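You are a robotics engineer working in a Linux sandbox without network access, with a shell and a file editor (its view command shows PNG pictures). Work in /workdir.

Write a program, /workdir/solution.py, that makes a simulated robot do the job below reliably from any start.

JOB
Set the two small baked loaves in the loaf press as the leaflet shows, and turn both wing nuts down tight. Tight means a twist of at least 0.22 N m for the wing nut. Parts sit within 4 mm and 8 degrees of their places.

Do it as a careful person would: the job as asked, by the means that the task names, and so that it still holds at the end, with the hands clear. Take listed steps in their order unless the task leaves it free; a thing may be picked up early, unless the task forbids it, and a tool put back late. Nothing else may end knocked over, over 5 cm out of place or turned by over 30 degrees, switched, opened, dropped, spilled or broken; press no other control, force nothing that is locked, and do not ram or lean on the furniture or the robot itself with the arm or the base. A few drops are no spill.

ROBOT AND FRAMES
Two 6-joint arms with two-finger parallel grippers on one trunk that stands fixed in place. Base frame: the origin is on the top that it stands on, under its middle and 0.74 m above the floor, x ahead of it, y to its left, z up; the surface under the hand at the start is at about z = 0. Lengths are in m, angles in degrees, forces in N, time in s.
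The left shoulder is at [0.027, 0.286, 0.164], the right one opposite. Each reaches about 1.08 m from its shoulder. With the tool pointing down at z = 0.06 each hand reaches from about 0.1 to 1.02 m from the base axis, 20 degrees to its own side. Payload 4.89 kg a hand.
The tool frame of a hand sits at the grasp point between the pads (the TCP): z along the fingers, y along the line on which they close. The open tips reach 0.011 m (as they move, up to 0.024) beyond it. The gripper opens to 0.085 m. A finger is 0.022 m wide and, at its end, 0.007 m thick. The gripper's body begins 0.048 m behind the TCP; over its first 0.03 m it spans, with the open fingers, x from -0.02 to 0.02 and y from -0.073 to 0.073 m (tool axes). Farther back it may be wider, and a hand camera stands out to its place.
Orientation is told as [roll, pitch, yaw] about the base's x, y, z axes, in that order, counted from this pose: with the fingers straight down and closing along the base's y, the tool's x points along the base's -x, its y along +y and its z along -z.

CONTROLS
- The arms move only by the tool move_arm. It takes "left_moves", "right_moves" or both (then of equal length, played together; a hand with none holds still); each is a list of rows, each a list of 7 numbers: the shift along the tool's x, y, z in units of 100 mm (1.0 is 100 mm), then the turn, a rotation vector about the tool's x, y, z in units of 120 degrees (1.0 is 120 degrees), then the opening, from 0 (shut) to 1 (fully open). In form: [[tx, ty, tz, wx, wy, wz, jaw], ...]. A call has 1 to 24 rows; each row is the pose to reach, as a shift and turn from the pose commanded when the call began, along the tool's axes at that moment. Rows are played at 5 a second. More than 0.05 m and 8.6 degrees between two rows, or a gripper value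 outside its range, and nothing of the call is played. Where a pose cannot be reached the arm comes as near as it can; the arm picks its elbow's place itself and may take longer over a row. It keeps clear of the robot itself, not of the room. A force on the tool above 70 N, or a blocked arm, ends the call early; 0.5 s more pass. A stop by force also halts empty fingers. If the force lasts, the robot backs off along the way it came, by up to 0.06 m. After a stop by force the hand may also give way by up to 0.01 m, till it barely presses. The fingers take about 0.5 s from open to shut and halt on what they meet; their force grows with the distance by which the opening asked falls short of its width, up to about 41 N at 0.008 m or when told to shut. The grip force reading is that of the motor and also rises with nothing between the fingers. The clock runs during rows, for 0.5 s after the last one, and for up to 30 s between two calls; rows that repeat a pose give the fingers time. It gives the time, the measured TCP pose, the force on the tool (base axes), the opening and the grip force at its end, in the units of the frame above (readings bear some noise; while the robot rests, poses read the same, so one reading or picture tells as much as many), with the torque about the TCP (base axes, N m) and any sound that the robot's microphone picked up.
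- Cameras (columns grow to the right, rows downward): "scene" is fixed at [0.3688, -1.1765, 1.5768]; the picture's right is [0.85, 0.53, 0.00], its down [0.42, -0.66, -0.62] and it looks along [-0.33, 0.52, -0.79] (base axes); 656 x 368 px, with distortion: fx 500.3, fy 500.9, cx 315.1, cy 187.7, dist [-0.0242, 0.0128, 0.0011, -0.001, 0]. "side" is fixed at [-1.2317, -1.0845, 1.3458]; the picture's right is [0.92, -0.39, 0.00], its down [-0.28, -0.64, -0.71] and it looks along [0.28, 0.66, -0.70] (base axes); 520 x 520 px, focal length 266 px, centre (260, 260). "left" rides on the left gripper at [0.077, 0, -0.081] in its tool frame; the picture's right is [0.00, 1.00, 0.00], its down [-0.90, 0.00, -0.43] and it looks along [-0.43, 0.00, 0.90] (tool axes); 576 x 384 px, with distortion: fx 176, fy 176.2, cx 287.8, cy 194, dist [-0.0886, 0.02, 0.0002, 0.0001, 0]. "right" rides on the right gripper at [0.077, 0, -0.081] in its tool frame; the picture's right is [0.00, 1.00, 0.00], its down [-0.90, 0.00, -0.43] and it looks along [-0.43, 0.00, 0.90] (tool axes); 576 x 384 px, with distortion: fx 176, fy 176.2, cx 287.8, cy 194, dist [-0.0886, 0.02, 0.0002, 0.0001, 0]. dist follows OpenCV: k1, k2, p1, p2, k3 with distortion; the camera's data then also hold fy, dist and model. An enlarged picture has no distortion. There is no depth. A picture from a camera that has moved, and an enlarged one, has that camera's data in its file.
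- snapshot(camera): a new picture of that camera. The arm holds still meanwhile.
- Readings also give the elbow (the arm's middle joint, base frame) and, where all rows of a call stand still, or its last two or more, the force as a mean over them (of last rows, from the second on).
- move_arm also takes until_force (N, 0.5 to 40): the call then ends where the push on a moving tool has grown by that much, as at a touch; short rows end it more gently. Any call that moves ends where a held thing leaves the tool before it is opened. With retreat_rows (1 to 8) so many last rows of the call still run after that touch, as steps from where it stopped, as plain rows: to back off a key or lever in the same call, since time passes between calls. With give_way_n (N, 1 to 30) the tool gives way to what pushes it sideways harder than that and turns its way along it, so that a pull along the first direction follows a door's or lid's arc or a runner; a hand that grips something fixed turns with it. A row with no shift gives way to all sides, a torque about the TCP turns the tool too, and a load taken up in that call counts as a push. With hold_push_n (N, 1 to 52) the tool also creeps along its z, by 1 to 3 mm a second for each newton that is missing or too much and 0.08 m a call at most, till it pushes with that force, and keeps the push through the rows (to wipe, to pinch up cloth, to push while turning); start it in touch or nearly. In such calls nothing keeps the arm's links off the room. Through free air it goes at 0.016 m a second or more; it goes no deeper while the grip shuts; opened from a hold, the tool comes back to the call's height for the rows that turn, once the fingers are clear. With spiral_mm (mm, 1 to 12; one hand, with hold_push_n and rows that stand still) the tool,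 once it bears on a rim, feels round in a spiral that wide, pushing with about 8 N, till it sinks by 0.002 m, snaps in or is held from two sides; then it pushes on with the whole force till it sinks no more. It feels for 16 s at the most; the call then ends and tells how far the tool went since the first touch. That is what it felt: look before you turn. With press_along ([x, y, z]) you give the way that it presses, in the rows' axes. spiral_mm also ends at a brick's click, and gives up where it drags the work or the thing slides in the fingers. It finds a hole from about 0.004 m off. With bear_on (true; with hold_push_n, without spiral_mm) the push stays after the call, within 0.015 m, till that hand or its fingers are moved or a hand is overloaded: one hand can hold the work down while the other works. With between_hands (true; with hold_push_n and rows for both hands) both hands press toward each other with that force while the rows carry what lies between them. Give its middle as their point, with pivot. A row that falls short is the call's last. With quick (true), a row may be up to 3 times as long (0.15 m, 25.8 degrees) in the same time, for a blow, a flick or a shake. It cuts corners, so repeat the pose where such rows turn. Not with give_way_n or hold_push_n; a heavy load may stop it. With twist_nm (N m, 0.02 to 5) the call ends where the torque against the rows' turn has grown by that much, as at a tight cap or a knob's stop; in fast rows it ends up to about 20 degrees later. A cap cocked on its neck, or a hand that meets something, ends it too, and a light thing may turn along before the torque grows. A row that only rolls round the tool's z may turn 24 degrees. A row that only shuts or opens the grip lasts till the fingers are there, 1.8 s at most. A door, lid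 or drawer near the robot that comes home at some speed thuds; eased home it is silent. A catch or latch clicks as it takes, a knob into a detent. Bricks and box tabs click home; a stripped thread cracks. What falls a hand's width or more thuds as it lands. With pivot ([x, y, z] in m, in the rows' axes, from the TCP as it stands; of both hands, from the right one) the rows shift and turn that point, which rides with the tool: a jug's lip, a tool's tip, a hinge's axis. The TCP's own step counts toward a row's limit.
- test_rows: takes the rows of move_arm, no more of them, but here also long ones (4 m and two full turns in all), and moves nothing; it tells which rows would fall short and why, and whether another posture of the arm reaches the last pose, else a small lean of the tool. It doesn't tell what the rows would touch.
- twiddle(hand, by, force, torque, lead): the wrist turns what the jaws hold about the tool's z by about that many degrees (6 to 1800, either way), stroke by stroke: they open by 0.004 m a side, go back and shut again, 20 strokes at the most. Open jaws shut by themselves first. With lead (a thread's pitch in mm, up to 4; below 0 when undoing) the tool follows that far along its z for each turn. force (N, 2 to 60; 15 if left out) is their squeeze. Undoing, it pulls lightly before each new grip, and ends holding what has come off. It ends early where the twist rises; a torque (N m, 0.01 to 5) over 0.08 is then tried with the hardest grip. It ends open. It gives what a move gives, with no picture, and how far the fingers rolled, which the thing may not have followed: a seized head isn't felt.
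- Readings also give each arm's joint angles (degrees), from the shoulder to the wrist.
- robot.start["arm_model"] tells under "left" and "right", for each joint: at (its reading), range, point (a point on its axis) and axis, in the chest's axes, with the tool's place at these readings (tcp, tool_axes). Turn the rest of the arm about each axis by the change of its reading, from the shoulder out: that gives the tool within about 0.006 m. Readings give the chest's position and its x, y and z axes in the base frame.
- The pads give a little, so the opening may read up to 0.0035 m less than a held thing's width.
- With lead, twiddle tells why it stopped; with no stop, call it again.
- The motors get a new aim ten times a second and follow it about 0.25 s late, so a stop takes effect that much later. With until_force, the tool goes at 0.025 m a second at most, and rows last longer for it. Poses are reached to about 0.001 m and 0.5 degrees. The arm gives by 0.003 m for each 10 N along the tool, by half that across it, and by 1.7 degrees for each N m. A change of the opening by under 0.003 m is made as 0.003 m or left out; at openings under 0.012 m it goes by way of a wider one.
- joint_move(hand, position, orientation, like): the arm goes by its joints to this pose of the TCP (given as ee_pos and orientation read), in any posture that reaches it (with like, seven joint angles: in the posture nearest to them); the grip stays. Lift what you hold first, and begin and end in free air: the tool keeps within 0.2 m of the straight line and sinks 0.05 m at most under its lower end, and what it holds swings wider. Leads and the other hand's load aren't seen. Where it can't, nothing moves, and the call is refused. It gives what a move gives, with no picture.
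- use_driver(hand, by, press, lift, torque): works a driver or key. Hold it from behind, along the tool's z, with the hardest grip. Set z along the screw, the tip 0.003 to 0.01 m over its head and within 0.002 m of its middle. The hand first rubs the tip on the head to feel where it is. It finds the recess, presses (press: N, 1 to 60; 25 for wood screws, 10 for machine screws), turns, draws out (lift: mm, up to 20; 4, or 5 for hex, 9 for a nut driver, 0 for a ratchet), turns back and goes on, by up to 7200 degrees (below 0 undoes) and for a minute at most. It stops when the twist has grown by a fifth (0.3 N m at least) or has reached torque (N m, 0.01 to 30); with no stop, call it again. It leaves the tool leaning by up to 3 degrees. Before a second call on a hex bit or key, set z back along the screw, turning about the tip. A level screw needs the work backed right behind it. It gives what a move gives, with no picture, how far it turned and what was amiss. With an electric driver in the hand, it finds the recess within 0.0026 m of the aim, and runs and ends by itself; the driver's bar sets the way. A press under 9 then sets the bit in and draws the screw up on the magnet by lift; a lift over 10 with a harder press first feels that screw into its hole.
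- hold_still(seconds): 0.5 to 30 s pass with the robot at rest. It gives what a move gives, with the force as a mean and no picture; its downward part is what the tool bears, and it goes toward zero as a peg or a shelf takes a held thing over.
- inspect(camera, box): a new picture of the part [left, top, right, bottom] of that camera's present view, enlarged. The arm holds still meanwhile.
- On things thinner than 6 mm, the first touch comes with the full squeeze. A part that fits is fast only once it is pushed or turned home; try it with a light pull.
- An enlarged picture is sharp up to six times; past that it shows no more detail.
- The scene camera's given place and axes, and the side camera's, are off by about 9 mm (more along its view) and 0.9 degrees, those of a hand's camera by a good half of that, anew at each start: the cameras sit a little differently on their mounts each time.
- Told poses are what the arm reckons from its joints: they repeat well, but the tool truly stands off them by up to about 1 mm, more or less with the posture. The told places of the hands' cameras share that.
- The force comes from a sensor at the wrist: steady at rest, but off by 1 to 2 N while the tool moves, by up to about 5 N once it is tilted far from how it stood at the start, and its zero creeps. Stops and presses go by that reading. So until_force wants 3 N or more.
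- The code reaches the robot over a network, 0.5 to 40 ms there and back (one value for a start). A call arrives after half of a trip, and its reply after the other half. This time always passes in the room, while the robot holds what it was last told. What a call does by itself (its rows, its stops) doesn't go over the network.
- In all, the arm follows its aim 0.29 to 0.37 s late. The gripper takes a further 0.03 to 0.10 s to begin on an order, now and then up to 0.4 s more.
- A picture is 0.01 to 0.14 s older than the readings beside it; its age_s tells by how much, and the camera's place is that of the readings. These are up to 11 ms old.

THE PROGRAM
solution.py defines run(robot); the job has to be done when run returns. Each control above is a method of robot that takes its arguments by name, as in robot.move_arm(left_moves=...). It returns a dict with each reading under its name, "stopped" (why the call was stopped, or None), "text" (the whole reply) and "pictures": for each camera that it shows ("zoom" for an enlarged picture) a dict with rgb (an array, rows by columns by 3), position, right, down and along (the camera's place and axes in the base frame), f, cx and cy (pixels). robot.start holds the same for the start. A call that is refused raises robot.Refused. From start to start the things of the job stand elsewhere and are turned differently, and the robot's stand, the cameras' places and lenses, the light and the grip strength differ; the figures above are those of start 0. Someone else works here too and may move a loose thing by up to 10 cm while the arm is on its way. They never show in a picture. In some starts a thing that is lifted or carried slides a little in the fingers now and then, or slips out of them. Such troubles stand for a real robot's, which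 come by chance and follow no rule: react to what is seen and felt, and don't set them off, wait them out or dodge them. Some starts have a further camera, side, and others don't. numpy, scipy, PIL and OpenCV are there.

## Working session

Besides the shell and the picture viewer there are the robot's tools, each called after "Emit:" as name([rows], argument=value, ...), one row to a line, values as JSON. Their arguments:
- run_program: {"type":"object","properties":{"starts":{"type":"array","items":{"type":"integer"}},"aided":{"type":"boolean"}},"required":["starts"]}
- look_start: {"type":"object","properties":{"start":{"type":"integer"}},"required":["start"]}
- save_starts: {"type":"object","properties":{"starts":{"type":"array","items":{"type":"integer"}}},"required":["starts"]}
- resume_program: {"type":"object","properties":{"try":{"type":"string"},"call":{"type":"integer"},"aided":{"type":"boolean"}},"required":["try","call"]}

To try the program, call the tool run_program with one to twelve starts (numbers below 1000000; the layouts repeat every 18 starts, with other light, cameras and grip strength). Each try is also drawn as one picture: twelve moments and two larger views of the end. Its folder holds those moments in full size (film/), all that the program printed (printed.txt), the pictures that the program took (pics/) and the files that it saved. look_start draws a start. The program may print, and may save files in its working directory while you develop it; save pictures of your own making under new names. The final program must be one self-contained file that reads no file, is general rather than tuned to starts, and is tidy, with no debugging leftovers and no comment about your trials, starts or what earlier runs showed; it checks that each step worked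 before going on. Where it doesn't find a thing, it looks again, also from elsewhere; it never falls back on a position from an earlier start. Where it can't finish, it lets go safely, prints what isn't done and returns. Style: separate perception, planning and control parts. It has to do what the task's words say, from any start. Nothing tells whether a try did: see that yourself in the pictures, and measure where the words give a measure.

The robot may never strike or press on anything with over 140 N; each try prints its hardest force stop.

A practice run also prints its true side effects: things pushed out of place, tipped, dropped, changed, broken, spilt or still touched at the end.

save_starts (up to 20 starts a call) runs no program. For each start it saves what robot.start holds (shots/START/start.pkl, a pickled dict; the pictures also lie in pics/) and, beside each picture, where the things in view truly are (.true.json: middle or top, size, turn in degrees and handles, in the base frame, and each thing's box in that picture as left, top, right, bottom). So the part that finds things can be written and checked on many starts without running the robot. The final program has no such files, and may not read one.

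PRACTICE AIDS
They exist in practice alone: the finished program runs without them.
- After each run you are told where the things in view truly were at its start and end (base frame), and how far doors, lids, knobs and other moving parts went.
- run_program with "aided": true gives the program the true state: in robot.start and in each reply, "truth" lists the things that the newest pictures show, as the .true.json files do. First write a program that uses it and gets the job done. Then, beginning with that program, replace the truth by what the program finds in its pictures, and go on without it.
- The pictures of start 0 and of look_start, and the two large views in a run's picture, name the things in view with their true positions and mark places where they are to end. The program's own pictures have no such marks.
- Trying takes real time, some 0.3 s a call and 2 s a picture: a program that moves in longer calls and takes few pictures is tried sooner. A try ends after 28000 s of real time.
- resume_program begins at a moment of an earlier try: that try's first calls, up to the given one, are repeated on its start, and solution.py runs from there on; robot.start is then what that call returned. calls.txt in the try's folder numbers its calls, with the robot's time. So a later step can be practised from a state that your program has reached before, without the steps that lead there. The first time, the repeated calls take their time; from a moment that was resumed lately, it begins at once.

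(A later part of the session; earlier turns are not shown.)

```bash
cd /workdir && cat src/v_handler.py
```

```text
# ======================================================================================
# Control: taking parts up and putting them in place
# ======================================================================================

def around(kind, T, border):
    """Corners of a box that holds a part and a border round it."""
    low, high = kind.shape.corners.min(0) - border, kind.shape.corners.max(0) + border
    return transform(T, np.array(list(itertools.product(*zip(low, high)))))


class Handler:
    """Takes parts up and sets them into their seats, one at a time."""
    # Where a blocked part is tried, along the camera's sight and across it; distances along it are seen less well.
    PROBES = 1.2 * MM * np.array(sorted(itertools.product(range(-3, 4), range(-2, 3)),
                                        key=lambda cell: np.hypot(cell[0], 1.5 * cell[1])))
    PROBES_PER_PASS = (5, 19)
    # How far the part that carries a seat may be off its record: aside and up in millimetres, and in its yaw.
    HOST_SPREADS = {BASE.name: (0.6, 0.15, 0.1), MOULD.name: (1.2, 0.15, 0.5), PLATE.name: (0.7, 0.7, 0.5)}
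    # Where a part that has slid in the fingers is looked for, in millimetres along the tool's x and z.
    SLIDES = ((0, 0), (0, 5), (0, 10), (5, 2), (-5, 2))

    def __init__(self, mover, surveyor, planner):
        self.mover, self.surveyor, self.planner = mover, surveyor, planner
        self.arms, self.scene = mover.arms, planner.scene
        self.hand = None  # the one that worked last

    def lose(self, thing, why):
        self.scene.lose(thing)
        raise Setback(f"a {thing.kind.name} {why}")

    def refit(self, thing, earlier=()):
        """Takes a close look at a resting part and corrects its pose."""
        view = self.surveyor.look(self.hand, around(thing.kind, thing.pose, 10 * MM))
        hold = thing.resting_belief()
        fit = self.scene.fitted(thing, [view], levelled(thing.pose), 4 * MM, hold)
        if fit.score < thing.kind.least_score:
            self.scene.refute(thing)
            raise Setback(f"a {thing.kind.name} is not where it was")
        thing.pose = self.scene.fitted(thing, [view, *earlier], fit.pose, 1.5 * MM, hold).pose if earlier else fit.pose
        return view

    def pick(self, transfer):
        """Takes a part up a little, and returns the weight that the hand then bears."""
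        hand, thing, grip, stance = transfer.hand, transfer.thing, transfer.grip, transfer.pick
        self.hand, thing.pose = hand, thing.pose @ stance.variant

        def tool(height=0.0):
            return moved(self.planner.as_gripped(thing.kind, thing.pose, grip) @ grip.tool, height * stance.up)

        self.mover.park(other(hand))
        self.arms.opening[hand] = stance.opening
        self.mover.travel(hand, stance.above)
        above = self.refit(thing)
        if distance(tool(), stance.tool) > 5 * MM or turn_between(tool(), stance.tool) > 8:
            raise Setback(f"a {thing.kind.name} lies otherwise than was planned for")
        self.arms.go(hand, tool(Planner.PICK_RISE - 0.01))
        if self.mover.feel(hand, tool(1.5 * MM), 6, 5 * MM) and distance(self.arms.aim[hand], tool()) > 4.5 * MM:
            raise Setback(f"the fingers met something on the way to a {thing.kind.name}")
        self.arms.settle(hand)
        self.refit(thing, [above])
        unloaded = self.arms.force(hand)
        self._shut(grip, tool(0.0 if grip.fallen is None else -MM))
        if self.arms.squeeze(hand) < grip.least_squeeze:
            raise Setback(f"the grip is too weak to lift a {thing.kind.name}")
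        self.mover.load = Load(hand, thing, inverse(tool()) @ thing.pose, grip, transfer)
        self._check_hold()
        self.mover.slide(hand, Planner.FIRST_LIFT * stance.up, 0.01)
        self._check_hold()
        return (unloaded - self.arms.force(hand))[2]

    def drag(self, drag):
        """Raises one end of the base and sets it down at the end of a trail, where it has to be seen anew."""
        hand, tools = drag.hand, drag.tools
        try:
            if self.pick(drag) < 4:
                raise Setback("the end of the base has not come up")
            if not self.arms.play(hand, straight(self.arms.aim[hand], tools[0], 0.01) + list(tools[1:])):
                drag.thing.pose = drag.trail[-1]
                self.mover.feel(hand, moved(drag.trail[-1] @ drag.grip.tool, -2 * MM * EZ), 7, 3 * MM)
        finally:
            self.mover.load = None
            self.scene.lose(drag.thing)
            self.arms.set_jaws(hand, drag.pick.opening)
        self.mover.slide(hand, Planner.PICK_RISE * EZ, 0.015)
        self.arms.settle(hand)

    def _shut(self, grip, tool):
        """Closes on a soft part just enough to hold it, and on anything else at first gently and then hard."""
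        hand = self.hand
        self.arms.go(hand, tool @ shift(z=finger_reach(grip.width) - finger_reach(grip.width + grip.give)))
        if grip.give:
            self.arms.opening[hand] = grip.width
            self.arms.play(hand, [tool] * 3)
        else:
            for opening in (grip.width + 2 * MM, grip.width - 3 * MM, 0.0):
                self.arms.set_jaws(hand, opening)

    def _look_at_load(self):
        load = self.mover.load
        return self.surveyor.look(load.hand, around(load.thing.kind, load.thing.pose, 8 * MM))

    def _check_hold(self):
        """Makes sure that the jaws are still on the part, and moves its record along with the hand."""
        load = self.mover.load
        thing = load.thing
        thing.pose = self.arms.pose(load.hand) @ load.in_hand
        if load.grip.give:
            held = top_likeness(thing.kind, thing.pose, self._look_at_load()) > 0.35
        elif load.grip.rough:
            held = self.arms.gap(load.hand) > 2 * MM
        elif load.grip.width < 6 * MM:
            held = self._measure_hold(self._look_at_load())
        else:
            held = abs(self.arms.gap(load.hand) - load.grip.width + MM) < 4.5 * MM
        if not held:
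            self.mover.load = None
            self.lose(thing, "is not between the fingers")

    def _measure_hold(self, view):
        """Corrects the held part's pose in the hand, also if it has slid or swung. Tells whether it is seen there."""
        load, tool = self.mover.load, view.tool
        thing, guess = load.thing, tool @ load.in_hand
        ahead = unit(np.cross(tool[:3, 1], EZ))
        axes = pose(np.c_[ahead, tool[:3, 1], np.cross(ahead, tool[:3, 1])])
        play = FIXED if thing.kind in (BASE, BAR, MOULD) else 1.5  # the pads keep a part with flat sides square
        steady, swung = (FIXED, 0.1, play), (play, 8, play)
        fit = self.scene.fitted(thing, [view], guess, 2.5 * MM, belief([1.5 * MM, 0.4 * MM, 0.5 * MM], steady, axes))
        for turns, (x, z) in itertools.product((steady, swung), self.SLIDES):
            loose = belief([5 * MM, 0.4 * MM, 5 * MM], turns, axes)
            slid = self.scene.fitted(thing, [view], moved(guess, tool[:3, :3] @ [x * MM, 0, z * MM]), 5 * MM, loose)
            if slid.score > fit.score + (0.2 if slid.pose[2, 3] > guess[2, 3] + 1.5 * MM else 0.06):
                fit = slid
        if fit.score > thing.kind.least_score:
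            thing.pose, load.in_hand = fit.pose, inverse(tool) @ fit.pose
        return fit.score > thing.kind.least_score

    def measure_base(self, correct=True):
        """Makes sure in a wide view that the base is still there, and corrects its pose."""
        base = self.scene.base
        view = self.surveyor.look(self.hand, around(BASE, base.pose, 10 * MM), tiles=2)
        hold = belief([1.5 * MM, 1.5 * MM, 0.15 * MM], [FIXED, FIXED, 0.5])
        fit = self.scene.fitted(base, [view], levelled(base.pose), 3 * MM, hold)
        if fit.score < BASE.least_score:
            self.lose(base, "is not where it was")
        if correct:
            self.scene.record(base, fit.pose)

    def measure_host(self, seat, view):
        """Corrects the pose of the part that carries a seat, if a close view shows enough of it."""
        aside, up, yaw = self.HOST_SPREADS[seat.host.kind.name]
        hold = belief([aside * MM, aside * MM, up * MM], [FIXED, FIXED, yaw])
        fit = self.scene.fitted(seat.host, [view], seat.host.pose, 2.5 * MM, hold)
        if fit.score > seat.host.kind.least_score:
            self.scene.record(seat.host, fit.pose)

    def preview(self, transfer):
        """Measures a seat with the empty hand, from where the hand will stand with the part."""
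        hand, seat = transfer.hand, transfer.seat
        self.mover.park(other(hand))
        self.hand, self.arms.opening[hand] = hand, transfer.grip.opening(Planner.RELEASE_SPARE)
        self.mover.travel(hand, transfer.place.above)
        self.measure_base()
        self.measure_host(seat, self.surveyor.look(hand, around(seat.kind, seat.pose, 12 * MM)))

    def _sight(self, seat, planned):
        """Measures the held part and its seat in one view, and returns the grip as it truly is."""
        load = self.mover.load
        thing = load.thing
        points = np.vstack([around(thing.kind, seat.pose @ seat.variants[0], 12 * MM),
                            around(thing.kind, thing.pose, 8 * MM)])
        view = self.surveyor.look(self.hand, points)
        if not (planned.give or self._measure_hold(view) or seat.host is None):
            raise Setback(f"a {thing.kind.name} is not seen to be held rightly")
        if seat.host is not None and not seat.hidden:
            self.measure_host(seat, view)
        in_hand = unspun(load.in_hand, inverse(planned.tool)) if seat.any_turn else load.in_hand
        return replace(planned, tool=inverse(in_hand))

    def place(self, seat, planned, stance):
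        """Brings the held part over a seat, lowers it in and lets it go."""
        hand, thing = self.hand, self.mover.load.thing
        hover = seat.entry + (12 * MM if planned.give or planned.rough else 6 * MM)
        try:
            self.mover.travel(hand, stance.above)
        finally:
            self._check_hold()
        if seat.host is not None:
            self.measure_base(correct=not seat.hidden)
        grip = self._sight(seat, planned)
        for count in self.PROBES_PER_PASS:
            self._carry(seat.tool(stance.variant, grip, hover), settle=True)
            grip = self._sight(seat, planned)
            self._carry(seat.tool(stance.variant, grip, hover))
            if self._insert(seat, seat.tool(stance.variant, grip, seat.release_height(grip)), self.PROBES[:count]):
                break
        else:
            raise Setback(f"a {seat.kind.name} does not go into its place")
        self.arms.set_jaws(hand, grip.opening(Planner.RELEASE_SPARE))
        self.mover.load = None
        sunk = min(0.0, (seat.pose @ stance.variant - thing.pose)[:3, 3] @ stance.up)
        thing.pose = thing.kind.landed(moved(thing.pose, sunk * stance.up))
        self.mover.slide(hand, stance.rise + 0.02 * stance.up, 0.015)
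        self.arms.settle(hand)
        if planned.rough:
            self.scene.lose(thing)
        elif seat.host is not None and not self.finds_seated(seat, thing):
            self.lose(thing, "is not seen in its place")

    def _carry(self, tool, settle=False):
        self.arms.go(self.hand, tool, 0.01)
        if settle:
            self.arms.settle(self.hand)
        self._check_hold()

    def _insert(self, seat, release, probes):
        """Lowers the held part, feeling round for the way in if it is blocked. Tells whether it got in."""
        up = seat.pose[:3, 2]
        ahead = unit(np.cross(release[:3, 1], up))

        def height():
            return (self.arms.pose(self.hand) - release)[:3, 3] @ up

        for aside in probes @ [ahead, np.cross(up, ahead)]:
            if aside.any():
                self._carry(moved(release, aside + (height() + 2.5 * MM) * up))
            self.mover.feel(self.hand, moved(release, aside - 1.5 * MM * seat.firm * up), 4, 2 * MM)
            self._check_hold()
            if seat.host is None or height() < min(seat.entry / 2, 3.5 * MM):
                return True
        return False

    def finds_seated(self, seat, thing):
        """Looks whether a part sits in a seat, and books it there if it does."""
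        kind = thing.kind
        upright = [T for T in seat.pose @ kind.symmetries if T[2, 2] > 0]
        seated = min(upright, key=lambda T: turn_between(T, thing.pose))
        if seat.any_turn:
            seated = unspun(seat.pose, thing.pose)
        view = self.surveyor.look(self.hand, around(kind, seated, 15 * MM))
        hold = belief([1.2 * MM, 1.2 * MM, 0.4 * MM], [FIXED, FIXED, 3])
        fit = self.scene.fitted(thing, [view], seated, 3 * MM, hold)
        if fit.score > kind.least_score and top_likeness(kind, fit.pose, view) > 0.4:
            self.scene.record(thing, fit.pose)
            seat.book(thing)
        return thing.placed

    def look_into(self, seat, thing):
        """Goes to see, from one side and then from another, whether a lost part has ended in a seat."""
        place, yaw = seat.pose[:3, 3] + seat.entry * EZ, heading(seat.pose[:3, 1] * np.sign(seat.pose[0, 1]))
        self.hand = HANDS[bool(place[1] < 0)]
        for swerve, lean in ((0, 10), (np.copysign(60, -place[1]), 25)):
            if not thing.placed and self.surveyor.stand_over(self.hand, place, yaw + swerve, lean, 0.17):
                self.measure_base()
                self.finds_seated(seat, thing)
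        return thing.placed

    def unload(self):
        """Tries once more to bring the held part to the seat that it was taken for, or else puts it down."""
        load = self.mover.load
        self.hand, transfer, load.transfer = load.hand, load.transfer, None
        self.mover.park(other(load.hand))
        grip = replace(load.grip, tool=inverse(load.in_hand))
        seats = [transfer.seat] if transfer and transfer.seat.host is not None else []
        reach = self.mover.router.reach(load.hand, [load.thing])
        for seat in itertools.chain(seats, self.planner.dumps(load.thing)):
            stance = self.planner.leaving(reach, seat, grip)
            if stance and self.mover.way(load.hand, stance.above, [stance.tool]):
                return self.place(seat, grip, stance)
        self._let_down()

    def _let_down(self):
        """Lowers the held part straight down until it meets something, and leaves it there."""
        load = self.mover.load
        height = transform(load.thing.pose, load.thing.kind.skin)[:, 2].min()
        self.mover.feel(load.hand, moved(self.arms.aim[load.hand], -height * EZ), 4, 5 * MM)
        self._check_hold()
        self.arms.set_jaws(load.hand, load.grip.opening(Planner.RELEASE_SPARE))
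        self.mover.load = None
        self.lose(load.thing, "had to be put down where it was")

    def withdraw(self):
        """Frees the working hand after a setback."""
        hand = self.hand
        if hand is None:
            return
        if self.mover.load is None and self.arms.opening[hand] < self.arms.gap(hand) + MM:
            self.arms.set_jaws(hand, self.arms.gap(hand) + 0.012)
        if self.arms.aim[hand][2, 3] < 0.25:
            self.mover.slide(hand, 0.045 * EZ)
        self.arms.settle(hand)
        if self.mover.load:
            self._check_hold()
```

```bash
cd /workdir && cat src/p_planner.py
```

```text
PARKED = {"left": shift(0.3, 0.26, 0.56) @ turn(EZ, -90) @ DOWN, "right": shift(0.3, -0.26, 0.56) @ turn(EZ, 90) @ DOWN}


class Router:
    """Plans collision-free ways for one arm at a time."""
    WANTED, LEAST = 14 * MM, 3 * MM
    LIFTS = (0.0, 0.02, 0.05, 0.08, 0.12, 0.18, 0.26)

    def __init__(self, kinematics, scene):
        self.kinematics, self.scene = kinematics, scene

    def angles(self, hand, T):
        return self.kinematics[hand].solve(T[None])[0][0]

    def reach(self, hand, without=(), floor=0.0, other_pose=None):
        """The reach of a hand while the other one is at a pose, or parked."""
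        idle = other(hand)
        balls = arm_balls(self.kinematics[idle], self.angles(idle, PARKED[idle] if other_pose is None else other_pose))
        return Reach(self.kinematics[hand], Room(self.scene.solids(without), balls), floor)

    def _ascent(self, reach, T, height, gap, load):
        """A pose so much higher to which the straight way is free, right above or else aslant; or None."""
        if height <= 0:
            return T
        need = max(-0.05, min(self.LEAST, reach.check(T[None], gap, load)[1][0] - 2 * MM))
        outward = turn(EZ, heading(T[:3, 3] - reach.kinematics.points[0]))
        for slant, yaw in [(0, 0), *itertools.product((0.5, 1.2), (0, 60, -60, 120, -120, 180))]:
            top = moved(T, height * EZ + min(height, 0.1) * slant * (outward @ turn(EZ, yaw))[:3, 0])
            if reach.check(blend(T, top, np.linspace(0, 1, 12)), gap, load)[1].min() >= need:
                return top
        return None

    def routes(self, hand, poses, target, gap, load=None):
        """Rows that take a hand up, across and down to the target, for each free way; the better ones first."""
        arm, start = self.kinematics[hand], poses[hand]
        held, points = (None, None) if load is None else (load.thing, load.balls)
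        floor = 0.0 if held is self.scene.base else self.scene.unknown_height()
        low, high = (self.reach(hand, [held], level, poses[other(hand)]) for level in (0.0, floor))
        balls = np.vstack(hand_balls(round(gap, 3)) + (() if load is None else (points,)))
        lowest = (placed_balls(np.array([start, target]), balls)[..., 2] - balls[:, 3]).min(1)
        narrow, ends = [], {}
        for detour, lift in itertools.product((False, True), self.LIFTS):
            if lift not in ends:
                level = floor + self.WANTED + 2 * MM + lift
                ends[lift] = [self._ascent(low, T, level - z, gap, points) for T, z in zip((start, target), lowest)]
            first, last = ends[lift]
            if first is None or last is None:
                continue
            stations = [self.angles(hand, T) for T in (first, last)]
            if detour:
                open_air = self.angles(hand, shift(0.4, PARKED[hand][1, 3], 0.25 + lift) @ DOWN)
                stations.insert(1, np.r_[open_air[:5], (stations[0][5] + stations[1][5]) / 2])
            legs = [by_joints(arm, *ends) for ends in zip(stations, stations[1:])]
            across = np.vstack([np.linspace(a, b, 4 * len(leg)) for a, b, leg in zip(stations, stations[1:], legs)])
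            clearance = high.check(arm.poses(across), gap, points)[1]
            freeing = np.logical_and.accumulate(clearance > np.maximum.accumulate(clearance) - MM)
            clearance = clearance[freeing.sum() - 1:]  # a tight start is of no matter while the way only gets freer
            at_ends = min(clearance[0], clearance[-1]) - MM
            legs = [straight(start, first)] * (distance(start, first) > MM) + legs
            legs += [straight(last, target)] * (distance(last, target) > MM)
            path = [T for leg in legs for T in leg + leg[-1:]]
            if clearance.min() > min(self.WANTED, max(2 * self.LEAST, at_ends)):
                yield path
            elif clearance.min() > min(self.LEAST, max(at_ends, Reach.BLOCKED)):
                narrow.append((clearance.min(), path))
        yield from (path for _, path in sorted(narrow, key=lambda entry: -entry[0]))


@dataclass
class Stance:
    """Where a hand takes or leaves a part, and the way up from there."""
    cost: float
    tool: np.ndarray
    variant: np.ndarray
    rise: np.ndarray
    opening: float

    @property
    def up(self):
        return unit(self.rise)

    @property
    def above(self):
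        return moved(self.tool, self.rise)


@dataclass
class Transfer:
    thing: Thing
    seat: Seat
    hand: str
    grip: Grip
    pick: Stance
    place: Stance

    @property
    def cost(self):
        return self.grip.cost + self.pick.cost + self.place.cost

    @property
    def outcome(self):
        """The pose in which the part ends."""
        return self.thing.kind.landed(self.seat.pose @ self.place.variant)

    @property
    def handy(self):
        """Whether the grip is a good one, and the hand has room and a good view at the seat."""
        return self.grip.fallen is None and max(self.grip.cost, self.place.cost) < 3


@dataclass
class Load:
    """A part in a hand."""
    hand: str
    thing: Thing
    in_hand: np.ndarray        # its pose in the tool frame
    grip: Grip                 # the one that it was taken with
    transfer: Transfer = None  # the one that it was taken for, while it is worth another try

    @property
    def balls(self):
        return load_balls(self.thing.kind, self.in_hand)


@dataclass
class Drag:
    """A way of leading the base by one of its posts, while its other end trails."""
    thing: Thing
    hand: str
    grip: Grip
    pick: Stance
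    trail: np.ndarray  # the poses that the base would pass if it stayed level on the board

    @property
    def cost(self):
        return self.grip.cost + self.pick.cost

    @property
    def tools(self):
        return shift(z=Planner.FIRST_LIFT) @ self.trail @ self.grip.tool


def trail_towards(T, goal):
    """The level poses of a base that is swung about its rear end towards a goal, and then drawn up to it."""
    rear = BASE.solids[0].half[0]
    foot, post = transform(T, -rear * EX), transform(goal, STUD_X * MM * EX)
    yaw, pull = heading(T[:3, 0]), max(np.hypot(*(post - foot)[:2]) - rear - STUD_X * MM, 0)
    swung = (heading(post - foot) - yaw + 180) % 360 - 180
    stages = [(0, 0)] + [(share * swung, 0) for share in eased(abs(swung) / 3)]
    stages += [(swung, share * pull) for share in eased(pull / 0.015)]
    return np.array([shift(*foot[:2], post[2]) @ turn(EZ, yaw + a) @ shift(x=rear + way) for a, way in stages])


class Planner:
    """Chooses the hand, the grip and the poses with which a part gets to its seat."""
    PICK_RISE, FIRST_LIFT, PLACE_RISE = 0.07, 0.02, 0.025
    SPARES = ((14 * MM, 0.0), (7 * MM, 1.5))  # how much wider the jaws may open, at what cost
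    RELEASE_SPARE = 9 * MM
    CHOICES = 12

    def __init__(self, router):
        self.router, self.scene = router, router.scene
        self.dice = np.random.default_rng(0)

    def _best_stance(self, reach, grip, frame, variants, spare, rise, up=None):
        """The handiest way to hold a part whose pose is any of the variants within a frame, or None."""
        tools = frame @ variants @ grip.tool
        usable = (tools[:, 2, 2] < 0.2) & (np.abs(tools[:, 2, 1]) < 0.6)
        if not usable.any():
            return None
        variants, tools = variants[usable], tools[usable]
        ups = unit(EZ - tools[:, 2:3, 1] * tools[:, :3, 1]) if up is None else np.tile(up, (len(tools), 1))
        costs = (np.degrees(np.arccos(np.clip(-tools[:, 2, 2], -1, 1))) / 40) ** 2
        costs += np.abs(tools[:, 1, 3] - reach.kinematics.points[0, 1]) ** 2
        tightest = np.full(len(tools), Room.FAR)
        opening = grip.opening(spare)
        for height, gap in ((0, grip.width), (0, opening), (10 * MM, opening), (0.5 * rise, opening), (rise, opening)):
            alive = np.flatnonzero(np.isfinite(costs))
            if len(alive) == 0:
                return None
            poses = tools[alive]
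            poses[:, :3, 3] += height * ups[alive]
            angles, clearance = reach.check(poses, gap)
            costs[alive] += 0.15 * ((angles[:, 4] - 90) / 60) ** 4 + 0.1 * (angles[:, 5] / 165) ** 8
            costs[alive[clearance < (1.5 * MM if height else -MM)]] = np.inf
            if height:
                tightest[alive] = np.minimum(tightest[alive], clearance)
        costs += 3 * np.clip(1 - tightest / (10 * MM), 0, 1) ** 2
        k = costs.argmin()
        return Stance(costs[k], tools[k], variants[k], rise * ups[k], opening) if np.isfinite(costs[k]) else None

    def as_gripped(self, kind, T, grip):
        """A part's pose as the fingers go by it: a fallen wing nut counts as lying with its wings level."""
        if grip.fallen is None:
            return T
        axes, middle = turn(EZ, heading(T[:3, 2]) + 90) @ turn(EX, grip.fallen), transform(T, kind.middle)
        return self.scene.heap(self.scene.of_kind(kind)).level(kind, shift(*middle) @ axes @ shift(*-kind.middle))

    def taking(self, reach, kind, T, grip):
        """The best stance for taking a part that rests at a pose, or None."""
        variants, up = kind.symmetries, None
        if grip.rough:
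            variants, up = UPRIGHT[None], -(T @ grip.tool)[:3, 2]
        elif kind is NUT and abs(angle(T[:3, 2], EZ) - (grip.fallen or 0)) > (45 if grip.fallen is None else 17):
            return None
        for spare, cost in self.SPARES:
            stance = self._best_stance(reach, grip, self.as_gripped(kind, T, grip), variants, spare, self.PICK_RISE, up)
            if stance:
                stance.cost += cost
                return stance
        return None

    def leaving(self, reach, seat, grip):
        """The best stance for leaving a part at a seat."""
        release = seat.release_height(grip)
        return self._best_stance(reach, grip, seat.pose @ shift(z=release), seat.variants, self.RELEASE_SPARE,
                                 seat.entry - release + self.PLACE_RISE, seat.pose[:3, 2])

    def transfers(self, thing, seats, without=(), holds=None):
        """All the ways of bringing a part straight to one of the seats, the best first."""
        found = []
        for hand in HANDS:
            reach = self.router.reach(hand, [thing, *without])
            for grip in holds or GRIPS[thing.kind.name]:
                pick = self.taking(reach, thing.kind, thing.pose, grip)
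                for seat in seats if pick else ():
                    place = self.leaving(reach, seat, grip)
                    if place:
                        found.append(Transfer(thing, seat, hand, grip, pick, place))
        return sorted(found, key=lambda transfer: transfer.cost)

    def spots(self, thing, rest, yaws, room, reserved=()):
        """Seats on the board with room round them for a part, the nearest to its present place first."""
        kind, half = thing.kind, BOARD_SOLID.half
        grid = np.array([(x, y, 2 * half[2])
                         for x in np.arange(-half[0], half[0], 0.01) for y in np.arange(-half[1], half[1], 0.01)])
        solids, found = [*self.scene.furniture(), *self.scene.bodies([thing]), *reserved], []
        for yaw in yaws:
            lying = kind.lying(rest, yaw)
            points = load_balls(kind, lying)[:, :3]
            bottom = points[:, 2].min()
            lying, points = moved(lying, -EZ * bottom), points[points[:, 2] < bottom + 0.03][::3]
            cells = grid[(np.abs(grid[:, :2]) + np.abs(points[:, :2]).max(0) < half[:2] + 0.1 * kind.radius).all(1)]
            outlines = transform(self.scene.board, cells[:, None] + points * [1, 1, 0] + 0.005 * EZ)
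            gaps = np.min([solid.distances(outlines.reshape(-1, 3)) for solid in solids], 0)
            gaps = gaps.reshape(outlines.shape[:2]).min(1)
            turned = min(turn_between(self.scene.board @ lying @ symmetry, thing.pose) for symmetry in kind.symmetries)
            costs = np.linalg.norm(transform(self.scene.board, cells) - thing.middle, axis=1) / 0.1 + turned / 60
            costs += 4 * np.clip(1 - gaps / room, 0, 1) ** 2
            found += [(costs[k], cells[k], lying) for k in np.argsort(costs)[:40:10] if gaps[k] > 6 * MM]
        firm = kind is not NUT  # pressed to the floor, a wing nut may spring out of the jaws
        return [Seat(kind, None, self.scene.board @ shift(*cell), 0.0, release=(0.5 if firm else 2.5) * MM, firm=firm,
                     any_turn=kind.is_round or kind is NUT, ways=lying @ kind.symmetries)
                for _, cell, lying in sorted(found, key=lambda entry: entry[0])]

    def dumps(self, thing):
        """Seats on the board at which a part may just be got out of the hand."""
        for rest in thing.kind.landings:
            yield from self.spots(thing, rest, np.arange(0, max(rest.period, 1), 30), 0.06)[:24]

    def is_steady(self, T):
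        """Whether a base with this pose lies level, with its studs over what carries it."""
        studs = transform(T, [(-STUD_X * MM, 0, 0), (STUD_X * MM, 0, 0), (0, -0.03, 0), (0, 0.03, 0)])
        return bool(np.abs(self.scene.floor().heights(studs) - studs[:, 2]).max() < 2.5 * MM)

    def level_places(self, base):
        return self.spots(base, BASE.rests[0], np.arange(0, 180, 7.5), 0.035)[:30]

    def lifts(self, base, places):
        """Transfers of the whole base to one of the places."""
        for seat in places:
            yield from (transfer for transfer in self.transfers(base, [seat])[:2] if transfer.cost < 3)

    def drags(self, base, places, cost):
        """The first drags of series that leave the base steady near one of the places; the shorter series first."""
        for count, seat in itertools.product((1, 2, 3), places):
            for goal in sorted(seat.pose @ seat.variants, key=lambda T: turn_between(T, base.pose)):
                drags = [drag for end in BASE.symmetries for drag in self._drags_to(base, base.pose, goal, end, count)]
                yield from sorted(drags, key=cost)

    def _drags_to(self, base, start, goal, end, count):
        """The drags by one end that leave the base steady, if so many are made towards a goal by its ends in turn."""
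        trail, post = trail_towards(start @ end, goal @ end), shift(x=STUD_X * MM)
        if distance(*trail[[0, -1]] @ post) < 0.012 or (count == 1 and not self.is_steady(trail[-1])):
            return
        outline = np.vstack([BASE.skin[BASE.skin[:, 2] < SEAT_Z * MM] + rise * EZ for rise in (-0.01, 0)])
        room = Room(self.scene.furniture() + self.scene.bodies([base]), ())
        gaps = room.clearance(placed_balls(trail, outline), np.zeros(len(outline)), floor=-1.0)
        if gaps.min() < min(6 * MM, gaps[0] - MM):
            return
        if count > 1 and not any(self._drags_to(base, trail[-1], goal @ end, turn(EZ, 180), count - 1)):
            return
        for hand, grip in itertools.product(HANDS, POST_GRIPS):
            reach = self.router.reach(hand, [base])
            pick = self._best_stance(reach, grip, start, end[None], 0.025, self.PICK_RISE)
            drag = Drag(base, hand, grip, pick, trail)
            if pick and reach.check(np.array([*drag.tools, trail[-1] @ grip.tool]), pick.opening)[1].min() > 5 * MM:
                yield drag

    def removals(self, thing, rests, reserved=(), most=8, holds=None):
        """Transfers that bring a part to a free spot, for one rest after the other."""
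        for rest in rests:
            spots = self.spots(thing, rest, np.arange(0, max(rest.period, 1), 45), 0.09, reserved)[:32]
            transfers = self.transfers(thing, spots, holds=holds)
            yield from sorted(transfers, key=lambda first: first.cost + 0.03 * spots.index(first.seat))[:most]

    def stagings(self, thing, seats):
        """Pairs of transfers that bring a part to a free spot, and from there to one of the seats."""
        kind, found = thing.kind, []
        for first in self.removals(thing, kind.landings):
            staged = Thing(kind, first.outcome)
            found += [(first, second) for second in self.transfers(staged, seats, [thing])[:1]]
        return found

    def is_clear(self, seat, thing):
        """Whether no other loose part lies in the way into a seat."""
        others = Ground([solid for near in self.scene.known([thing]) if not near.placed for solid in near.solids()])
        return all(others.gap(seat.kind, seat.pose @ shift(z=height)) > 2 * MM for height in (0, seat.entry))

    def awkwardness(self, kind, T, without):
        """How far the best grip that a part allows in a pose is from a plain one from its top."""
        reaches = [self.router.reach(hand, without) for hand in HANDS]
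        grips = sorted(GRIPS[kind.name], key=lambda grip: grip.awkwardness)
        possible = (grip for grip in grips if any(self.taking(reach, kind, T, grip) for reach in reaches))
        return next((grip.awkwardness for grip in possible), np.inf)

    def shifts(self, thing):
        """Transfers for a stuck part: its own to where it can be taken better, and those of neighbours in its way."""
        kind, now = thing.kind, self.awkwardness(thing.kind, thing.pose, [thing])
        rests = kind.landings + [rest for rest in kind.rests if not rest.usual]
        best_for_spot = {own.seat: own for own in list(self.removals(thing, rests, most=None))[::-1]}
        gains = [(now - self.awkwardness(kind, own.outcome, [thing]), own) for own in best_for_spot.values()]
        gains.sort(key=lambda entry: 0.1 * entry[1].cost - entry[0])
        yield from (own for gain, own in gains[:self.CHOICES] if gain > 0)
        for near in sorted(self.scene.known([thing]), key=lambda near: distance(near.pose, thing.pose)):
            if not near.placed and self.awkwardness(kind, thing.pose, [thing, near]) < now:
                yield from self.removals(near, near.kind.landings)
        yield from (own for gain, own in gains[:self.CHOICES] if gain == 0)

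    def extractions(self, thing):
        """Transfers that take a stuck part to a free spot with some rough grip, and not always with the same."""
        reaches = [self.router.reach(hand, [thing]) for hand in HANDS]
        holds = [replace(grip, cost=grip.cost + self.dice.random()) for grip in pinches(thing.kind, thing.pose)]
        possible = (grip for grip in sorted(holds, key=lambda grip: grip.cost)
                    if any(self.taking(reach, thing.kind, thing.pose, grip) for reach in reaches))
        while batch := list(itertools.islice(possible, self.CHOICES)):
            yield from self.removals(thing, thing.kind.landings, holds=batch)

    def choices(self, things, seats, cost):
        """Transfers that get one of the parts on towards one of the seats. Those that end handily there come first."""
        tasks = [(thing, [seat for seat in seats if self.is_clear(seat, thing)]) for thing in things]
        straight_ones = sorted((transfer for task in tasks for transfer in self.transfers(*task)), key=cost)
        yield from [transfer for transfer in straight_ones if transfer.handy][:self.CHOICES]
        staged = [pair for task in tasks for pair in self.stagings(*task)]
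        staged.sort(key=lambda pair: cost(pair[0]) + 2 * pair[1].cost)
        yield from [first for first, second in staged if second.handy][:self.CHOICES]
        yield from [transfer for transfer in straight_ones if not transfer.handy][:self.CHOICES]
        yield from [first for first, second in staged if not second.handy][:self.CHOICES]
        for thing in things:
            yield from self.shifts(thing)
        for thing in things:
            if thing.kind is not LOAF:
                yield from itertools.islice(self.extractions(thing), 3 * self.CHOICES)

    def turnings(self, axis, grip, gap, yaws, sweep):
        """The hands and yaws from which a grip has room to turn clockwise about an axis, the best first."""
        found = []
        for hand in HANDS:
            reach = self.router.reach(hand, self.scene.of_kind(NUT))
            for first in yaws:
                tools = np.array([axis @ turn(EZ, yaw) @ grip.tool for yaw in np.linspace(first, first - sweep, 13)])
                angles, clearance = reach.check(tools, gap)
                rolls = angles[:, 5]
                if np.ptp(rolls) < sweep + 5 and clearance.min() > MM:
                    cost = 1e-5 * np.abs(rolls).max() + 0.01 * distance(axis, PARKED[hand]) - clearance.min()
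                    found.append((cost, hand, first))
        return [entry[1:] for entry in sorted(found)]
```

```bash
cd /workdir && cat src/l_grips.py src/n_room.py
```

```text
# ======================================================================================
# Planning: how each part is held, and where it belongs
# ======================================================================================

def finger_reach(gap):
    """How far the finger tips stand beyond the TCP at an opening."""
    return np.sqrt(0.0575 ** 2 - (gap / 2 - 0.0057) ** 2) - 0.033


@dataclass
class Grip:
    tool: np.ndarray  # the pose of the tool in the part's frame
    width: float      # the opening while it holds the part
    cost: float = 0.0
    give: float = 0.0     # how far a soft part is then squeezed
    fallen: float = None  # for a grip whose finger tips graze the floor: the tilt of the part that it suits
    least_squeeze: float = -np.inf  # the grip force without which it does not bear the part
    rough: bool = False   # whether the part may turn in the jaws as they shut

    def opening(self, spare):
        """The opening at which the fingers clear the part by so much."""
        return min(self.width + self.give + spare, FULL_OPENING)

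    @property
    def awkwardness(self):
        return self.cost + angle(self.tool[:3, 2], -EZ) / 20

    @property
    def lowest(self):
        """The height of the shut finger tips' lowest corner in the part's frame."""
        reach = finger_reach(self.width)
        corners = [(x, y * self.width, reach) for x in (-11 * MM, 11 * MM) for y in (-0.5, 0.5)]
        return transform(self.tool, corners)[:, 2].min()


def grips(width, height, inset, leans, across=(90,), along=0, aside=0, cost=0.0, give=0):
    """Grips whose finger tips reach an inset past a point of the part, with the camera on either side.

    The jaws close at the angles `across` to the part's length, and the tool leans about that line.
    """
    tips = shift(z=inset * MM - finger_reach(width * MM))
    point = shift(along * MM, aside * MM, height * MM)
    return [Grip(point @ turn(EZ, way - 90) @ turn(EY, lean) @ DOWN @ turn(EZ, side) @ tips,
                 width * MM, cost + 0.3 * (side > 0 and lean > 0), give * MM)
            for way in across for lean in leans for side in (0, 180)]


def grazing_grips(tilt, height, lean, cost):
    """Tip-to-tip grips of a fallen wing nut, which reach down to the floor because a wing's tip lies on it.

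    The nut is widest at the given height over the floor; that place comes near the fingers' lowest corners.
    """
    tip = turn(EX, tilt)
    corner = transform(tip, 16.8 * MM * EZ) - MM * np.array([0, max(11 - lean / 2.4, 4.5), height])
    level = shift(*corner) @ turn(EX, lean) @ shift(y=11 * MM) @ turn(EX, -lean)
    return [replace(grip, tool=inverse(tip) @ level @ grip.tool, fallen=tilt)
            for grip in grips(42, 0, 0, [lean], across=(0,), cost=cost)]


def endwise_grips(tilt):
    """Rough grips of a fallen wing nut across its wings, for getting it out of a narrow place."""
    tip = turn(EX, tilt)
    points = transform(tip, NUT.skin)
    middle = shift(0, (points[:, 1].min() + points[:, 1].max()) / 2, points[:, 2].min())
    return [replace(grip, tool=inverse(tip) @ middle @ grip.tool, fallen=tilt)
            for grip in grips(17, 2.5, 0, [0, 25], cost=8.0)]


def pinches(kind, T):
    """Rough grips from all round a part as it lies, for getting it out of a tight place."""
    points, centre = transform(T, kind.surface), transform(T, kind.centre)
    for yaw, lean, aside in itertools.product(range(0, 360, 15), range(-60, 61, 20), range(-12, 13, 4)):
        frame = shift(*centre) @ turn(EZ, yaw) @ turn(EY, lean) @ DOWN @ shift(x=aside * MM)
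        local = transform(inverse(frame), points)
        x, y, z = np.abs(local[:, 0]), local[:, 1], local[:, 2]
        to_floor = (points[:, 2].min() + MM + 11 * MM * abs(frame[2, 0]) - frame[2, 3]) / frame[2, 2]
        depth = min(to_floor, 10 * MM, z[x < 13 * MM].min() + 25 * MM)
        swept, held = y[(x < 13 * MM) & (z < depth + 2 * MM)], local[(x < 9 * MM) & (z < depth - MM)]
        if len(held) == 0 or np.ptp(held[:, 1]) < 8 * MM or np.ptp(swept) > FULL_OPENING - 6 * MM:
            continue
        left, right = (held[side * held[:, 1] > (side * held[:, 1]).max() - MM, ::2] for side in (-1, 1))
        skew = np.linalg.norm(left[:, None] - right, axis=-1).min() / np.ptp(held[:, 1])
        tool = frame @ shift(y=(swept.min() + swept.max()) / 2, z=depth - finger_reach(np.ptp(swept)))
        cost = 8 + 4 * skew + abs(aside) / 8 + abs(lean) / 60 - depth / (5 * MM) + np.ptp(swept) / (40 * MM)
        yield Grip(inverse(T) @ tool, np.ptp(swept), cost, rough=True)


GRIPS = {
    "base": [replace(grip, least_squeeze=28) for grip in grips(66, 20, 1.7, [0])],
    "mould": (grips(58, 43, 10, [0, 15, 30]) + grips(58, 43, 10, [0, 15, 30], along=20, cost=0.6)
              + grips(58, 36, 8, [45, 55], along=27, cost=3.0)                      # standing on its end
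              + grips(58, 18, 8, [125, 135], along=27, cost=3.0)                    # upside down
              + grips(2.5, 38, 0, [45], across=(0,), along=44.5, aside=10, cost=3.0)  # on its side: by an end wall
              + grips(2.5, 38, 0, [45], across=(0,), along=-44.5, aside=10, cost=3.0)),
    "loaf": (grips(73, 33, 8, [0, 30, 36, 42, 50], across=(0,), give=9)
             + grips(41, 33, 8, [0, 15, 30], cost=4.0, give=7)
             + grips(41, 30, 8, [45], along=25, cost=4.0, give=7)),                   # standing on its end
    "plate": (grips(16, 22, 8, [0, 20, 35]) + grips(16, 22, 8, [0, 20, 35], across=(0, 30, 60, 120, 150), cost=0.3)
              + grips(83, 4, 0, [80, 90, 100], across=(0,), cost=4.0)                 # on its knob: by its edges
              + grips(49, 4, 5, [95, 105, 115, 165], along=18, cost=3.0)),
    "spacer": (grips(32, 20, 8, [0, 15, 30, 45, 60, 75, 90])
               + [replace(grip, tool=shift(z=15 * MM) @ turn(EX, 90) @ grip.tool)     # lying: by its ends
                  for grip in grips(30, 0, 6, [0], cost=3.0)]),
    "bar": (grips(32, 8, 5, [0], along=-20)[:1] + grips(32, 8, 5, [0, 15, 30], cost=1.0)
            + grips(32, 8, 5, [0], along=45, cost=2.0) + grips(32, 8, 5, [0], along=-45, cost=2.0)),
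    "washer": grips(24, 2, 4.5, [0]) + grips(24, 2, 1.7, [0], cost=1.0) + grips(24, 2, 3.5, [15], cost=1.0),
    "wing nut": (grips(42, 16.8, 10.8, [0], across=(0,)) + grips(42, 16.8, 8, [20, 35], across=(0,))
                 + grazing_grips(90, 8.5, 0, 0.0) + grazing_grips(90, 8.5, 12, 3.0)
                 + grazing_grips(124, 4.2, 20, 0.0) + grazing_grips(124, 4.2, 34, 1.5)
                 + endwise_grips(90) + endwise_grips(124)),
}
POST_GRIPS = grips(15, 88, 12, [0, 25, -25, -45], along=STUD_X)
SCREWING_GRIP = GRIPS["wing nut"][0]           # by the tips of the wings
FORK_GRIP = grips(21, 16.8, 6.7, [0])[0]       # loosely astride the wings, which then bear on the fingers' edges


@dataclass(eq=False)
class Seat:
    """The place of a part on the part that carries it. Heights count up from that place."""
    kind: Kind
    host: Thing
    offset: np.ndarray
    entry: float                    # the height at which the part first meets its guide
    release: float = 0.0            # the height at which it is let go
    finger_floor: float = -np.inf   # the height below which the finger tips find no room
    firm: bool = True               # whether it may be pressed into place
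    hidden: bool = False            # whether the held part hides it from the hand's camera
    any_turn: bool = False          # whether the part's turn about its own z is of no matter
    ways: np.ndarray = None         # its allowed poses there, if not the upright ones
    thing: Thing = None             # the part that has been put there

    @property
    def pose(self):
        return self.offset if self.host is None else self.host.pose @ self.offset

    @property
    def variants(self):
        """All the poses, in the seat's frame, in which the part is rightly placed."""
        if self.ways is not None:
            return self.ways
        if self.any_turn and not self.kind.is_round:
            return np.array([turn(EZ, yaw) for yaw in range(0, 360, 15)])
        return self.kind.symmetries

    @property
    def shallow(self):
        """Whether only touch can tell a part that is in the seat from one that sits on its rim."""
        return self.entry < 6 * MM

    def holds(self, T):
        """Whether a part with this pose sits in the seat."""
        return any(distance(T, right) < 3 * MM and turn_between(T, right) < 10 for right in self.pose @ self.variants)

    def book(self, thing):
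        self.thing, thing.placed = thing, True

    def release_height(self, grip):
        return max(self.release, self.finger_floor - grip.lowest)

    def tool(self, variant, grip, height):
        """The pose of a tool that holds the part at a height over the seat."""
        return self.pose @ shift(z=height) @ variant @ grip.tool


def mould_seat(base, side):
    return Seat(MOULD, base, shift(side * SEAT_X * MM, 0, SEAT_Z * MM), entry=4 * MM, hidden=True)


def loaf_seat(mould):
    return Seat(LOAF, mould, shift(z=4 * MM), entry=50 * MM, finger_floor=52 * MM, firm=False)


def plate_seat(mould):
    return Seat(PLATE, mould, shift(z=44 * MM), entry=10 * MM, release=1.5 * MM, firm=False)


def spacer_seat(plate):
    return Seat(SPACER, plate, shift(z=8 * MM), entry=21 * MM, release=2.5 * MM, firm=False, any_turn=True)


def bar_seat(base):
    return Seat(BAR, base, shift(z=SHOULDER_Z * MM), entry=(STUD_TOP_Z - SHOULDER_Z) * MM)


def washer_seat(base, side):
    return Seat(WASHER, base, shift(side * STUD_X * MM, 0, 114 * MM), entry=(STUD_TOP_Z - 114) * MM,
                finger_floor=1.5 * MM, any_turn=True)


def nut_seat(base, side):
    """Where a wing nut rests on the first thread of a stud, before it is turned."""
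    return Seat(NUT, base, shift(side * STUD_X * MM, 0, 125 * MM), entry=(STUD_TOP_Z - 125) * MM,
                release=1.5 * MM, any_turn=True)


@functools.lru_cache(256)
def hand_balls(gap):
    """Balls that fill the gripper at an opening, in the tool frame: those of its body, then the fingers'."""
    y, z = gap / 2 / MM, finger_reach(gap) / MM
    body = [(0, 0, -120, 42), (0, 0, -155, 41), (0, 0, -190, 41), (0, 0, -225, 44), (0, 0, -260, 46),
            (80, 0, -99, 20), (52, 0, -115, 13), (-42, 0, -96, 18), (-42, 0, -112, 18),
            (0, 9, -68, 21), (0, -9, -68, 21), (0, 24, -88, 21), (0, -24, -88, 21)]
    finger = [(x, y + 3.5, z - back, 3.7) for x in (-7.5, 0, 7.5) for back in (3.7, 10, 17, 25, 33)]
    finger += [(x, y + out, z, 0) for x in (-10.5, 10.5) for out in (0, 7)]
    finger += [(0, y + 7, z - back, 7) for back in (13, 24, 35)]
    for x in (-1, 1):
        finger += list(string_of_balls((5 * x, y + 25, z - 51), (5 * x, 61, -85), 10, 4))
        finger += list(string_of_balls((11 * x, y + 9, z - 46), (11 * x, 13, -77), 9, 4))
    return MM * np.array(body), MM * np.vstack([finger, np.array(finger) * [1, -1, 1, 1]])


class Room:
    """The solids and balls that a moving arm has to keep clear of."""
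    FAR = 0.03

    def __init__(self, solids, balls):
        self.solids, self.balls = solids, balls

    def clearance(self, centres, radii, floor=0.0):
        """For each row of balls, its least distance from anything in the room, up to FAR."""
        gaps = np.minimum(centres[..., 2] - radii - floor, self.FAR)
        low, high = centres.min((0, 1)) - radii.max() - self.FAR, centres.max((0, 1)) + radii.max() + self.FAR
        radii = np.broadcast_to(radii, gaps.shape)
        for solid in self.solids:
            if (solid.low < high).all() and (solid.high > low).all():
                near = centres[..., 2] - radii < solid.high[2] + self.FAR
                gaps[near] = np.minimum(gaps[near], solid.distances(centres[near]) - radii[near])
        for ball in self.balls:
            if (ball[:3] - ball[3] < high).all() and (ball[:3] + ball[3] > low).all():
                gaps = np.minimum(gaps, np.linalg.norm(centres - ball[:3], axis=-1) - ball[3] - radii)
        return gaps.min(1)


def placed_balls(poses, balls):
    return np.einsum("nij,mj->nmi", poses[:, :3, :3], balls[:, :3]) + poses[:, None, :3, 3]


def ball_gaps(centres, radii, other_centres, other_radii):
    """Row by row, the least distance between two sets of balls."""
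    squares = (centres ** 2).sum(-1)[:, :, None] + (other_centres ** 2).sum(-1)[:, None]
    squares = squares - 2 * centres @ other_centres.swapaxes(1, 2)
    return (np.sqrt(np.abs(squares)) - radii[:, None] - other_radii).min((1, 2))


@functools.lru_cache(1)
def open_hand_balls():
    """A few balls that fill the fully open hand: those of the gripper, then those of the wrist behind it."""
    body, fingers = hand_balls(FULL_OPENING)
    balls = np.vstack([body, fingers[fingers[:, 3] > 5 * MM]])
    return balls[balls[:, 2] > -0.14], balls[balls[:, 2] <= -0.14]


class Reach:
    """Tells where one arm can go in a room."""
    ARM_MARGIN, BODY_MARGIN = 16 * MM, 2 * MM
    SELF_MARGIN = 26 * MM  # the robot will not bring its own parts any nearer to each other
    BLOCKED = -2 * MM

    def __init__(self, kinematics, room, floor):
        self.kinematics, self.room = kinematics, room
        self.floor = floor  # the height that the hand and its load have to stay above

    def check(self, poses, gap, load=None):
        """Joint angles and clearances of a stack of tool poses; the clearance is -1 where out of reach."""
        angles, reached = self.kinematics.solve(poses)
        clearance = np.where(reached, Room.FAR, -1.0)
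        body, fingers = hand_balls(round(gap, 3))
        for balls in (fingers, body + [0, 0, 0, self.BODY_MARGIN], load):
            alive = clearance > self.BLOCKED
            if balls is not None and alive.any():
                gaps = self.room.clearance(placed_balls(poses[alive], balls), balls[:, 3], self.floor)
                clearance[alive] = np.minimum(clearance[alive], gaps)
        alive = clearance > self.BLOCKED
        if alive.any():
            clearance[alive] = np.minimum(clearance[alive], self._arm_clearance(angles[alive], poses[alive], load))
        return angles, clearance

    def _arm_clearance(self, angles, poses, load):
        """How far the arm's links stay from the room, from each other and from the hand and its load."""
        arm = self.kinematics
        link, centres, radii = arm.link_of_ball, arm.link_centres(angles), arm.balls[:, 3]
        gripper, wrist = open_hand_balls()
        pairs = [(placed_balls(poses, gripper), gripper[:, 3] + self.SELF_MARGIN, link < 4),
                 (placed_balls(poses, wrist), wrist[:, 3] + self.SELF_MARGIN, link < 2),
                 (centres[:, link > 2], radii[link > 2] + self.SELF_MARGIN + 8 * MM, link < 2)]
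        if load is not None:
            pairs.append((placed_balls(poses, load[::4]), load[::4, 3] + self.ARM_MARGIN, link < 4))
        gaps = [ball_gaps(places, sizes, centres[:, near], radii[near]) for places, sizes, near in pairs]
        return np.min(gaps + [self.room.clearance(centres[:, link > 0], radii[link > 0] + self.ARM_MARGIN)], 0)


def arm_balls(kinematics, angles):
    """Balls that the other arm has to keep out of, in the base frame."""
    hand = np.vstack(open_hand_balls())
    centres = np.vstack([kinematics.link_centres(angles)[0], placed_balls(kinematics.poses(angles), hand)[0]])
    return np.c_[centres, np.r_[kinematics.balls[:, 3], hand[:, 3]] + Reach.SELF_MARGIN]


def load_balls(kind, in_hand):
    """Points all over a held part, in the tool frame."""
    points = sparse(kind.skin, 8 * MM)
    return np.c_[transform(in_hand, points), np.full(len(points), 2 * MM)]
```

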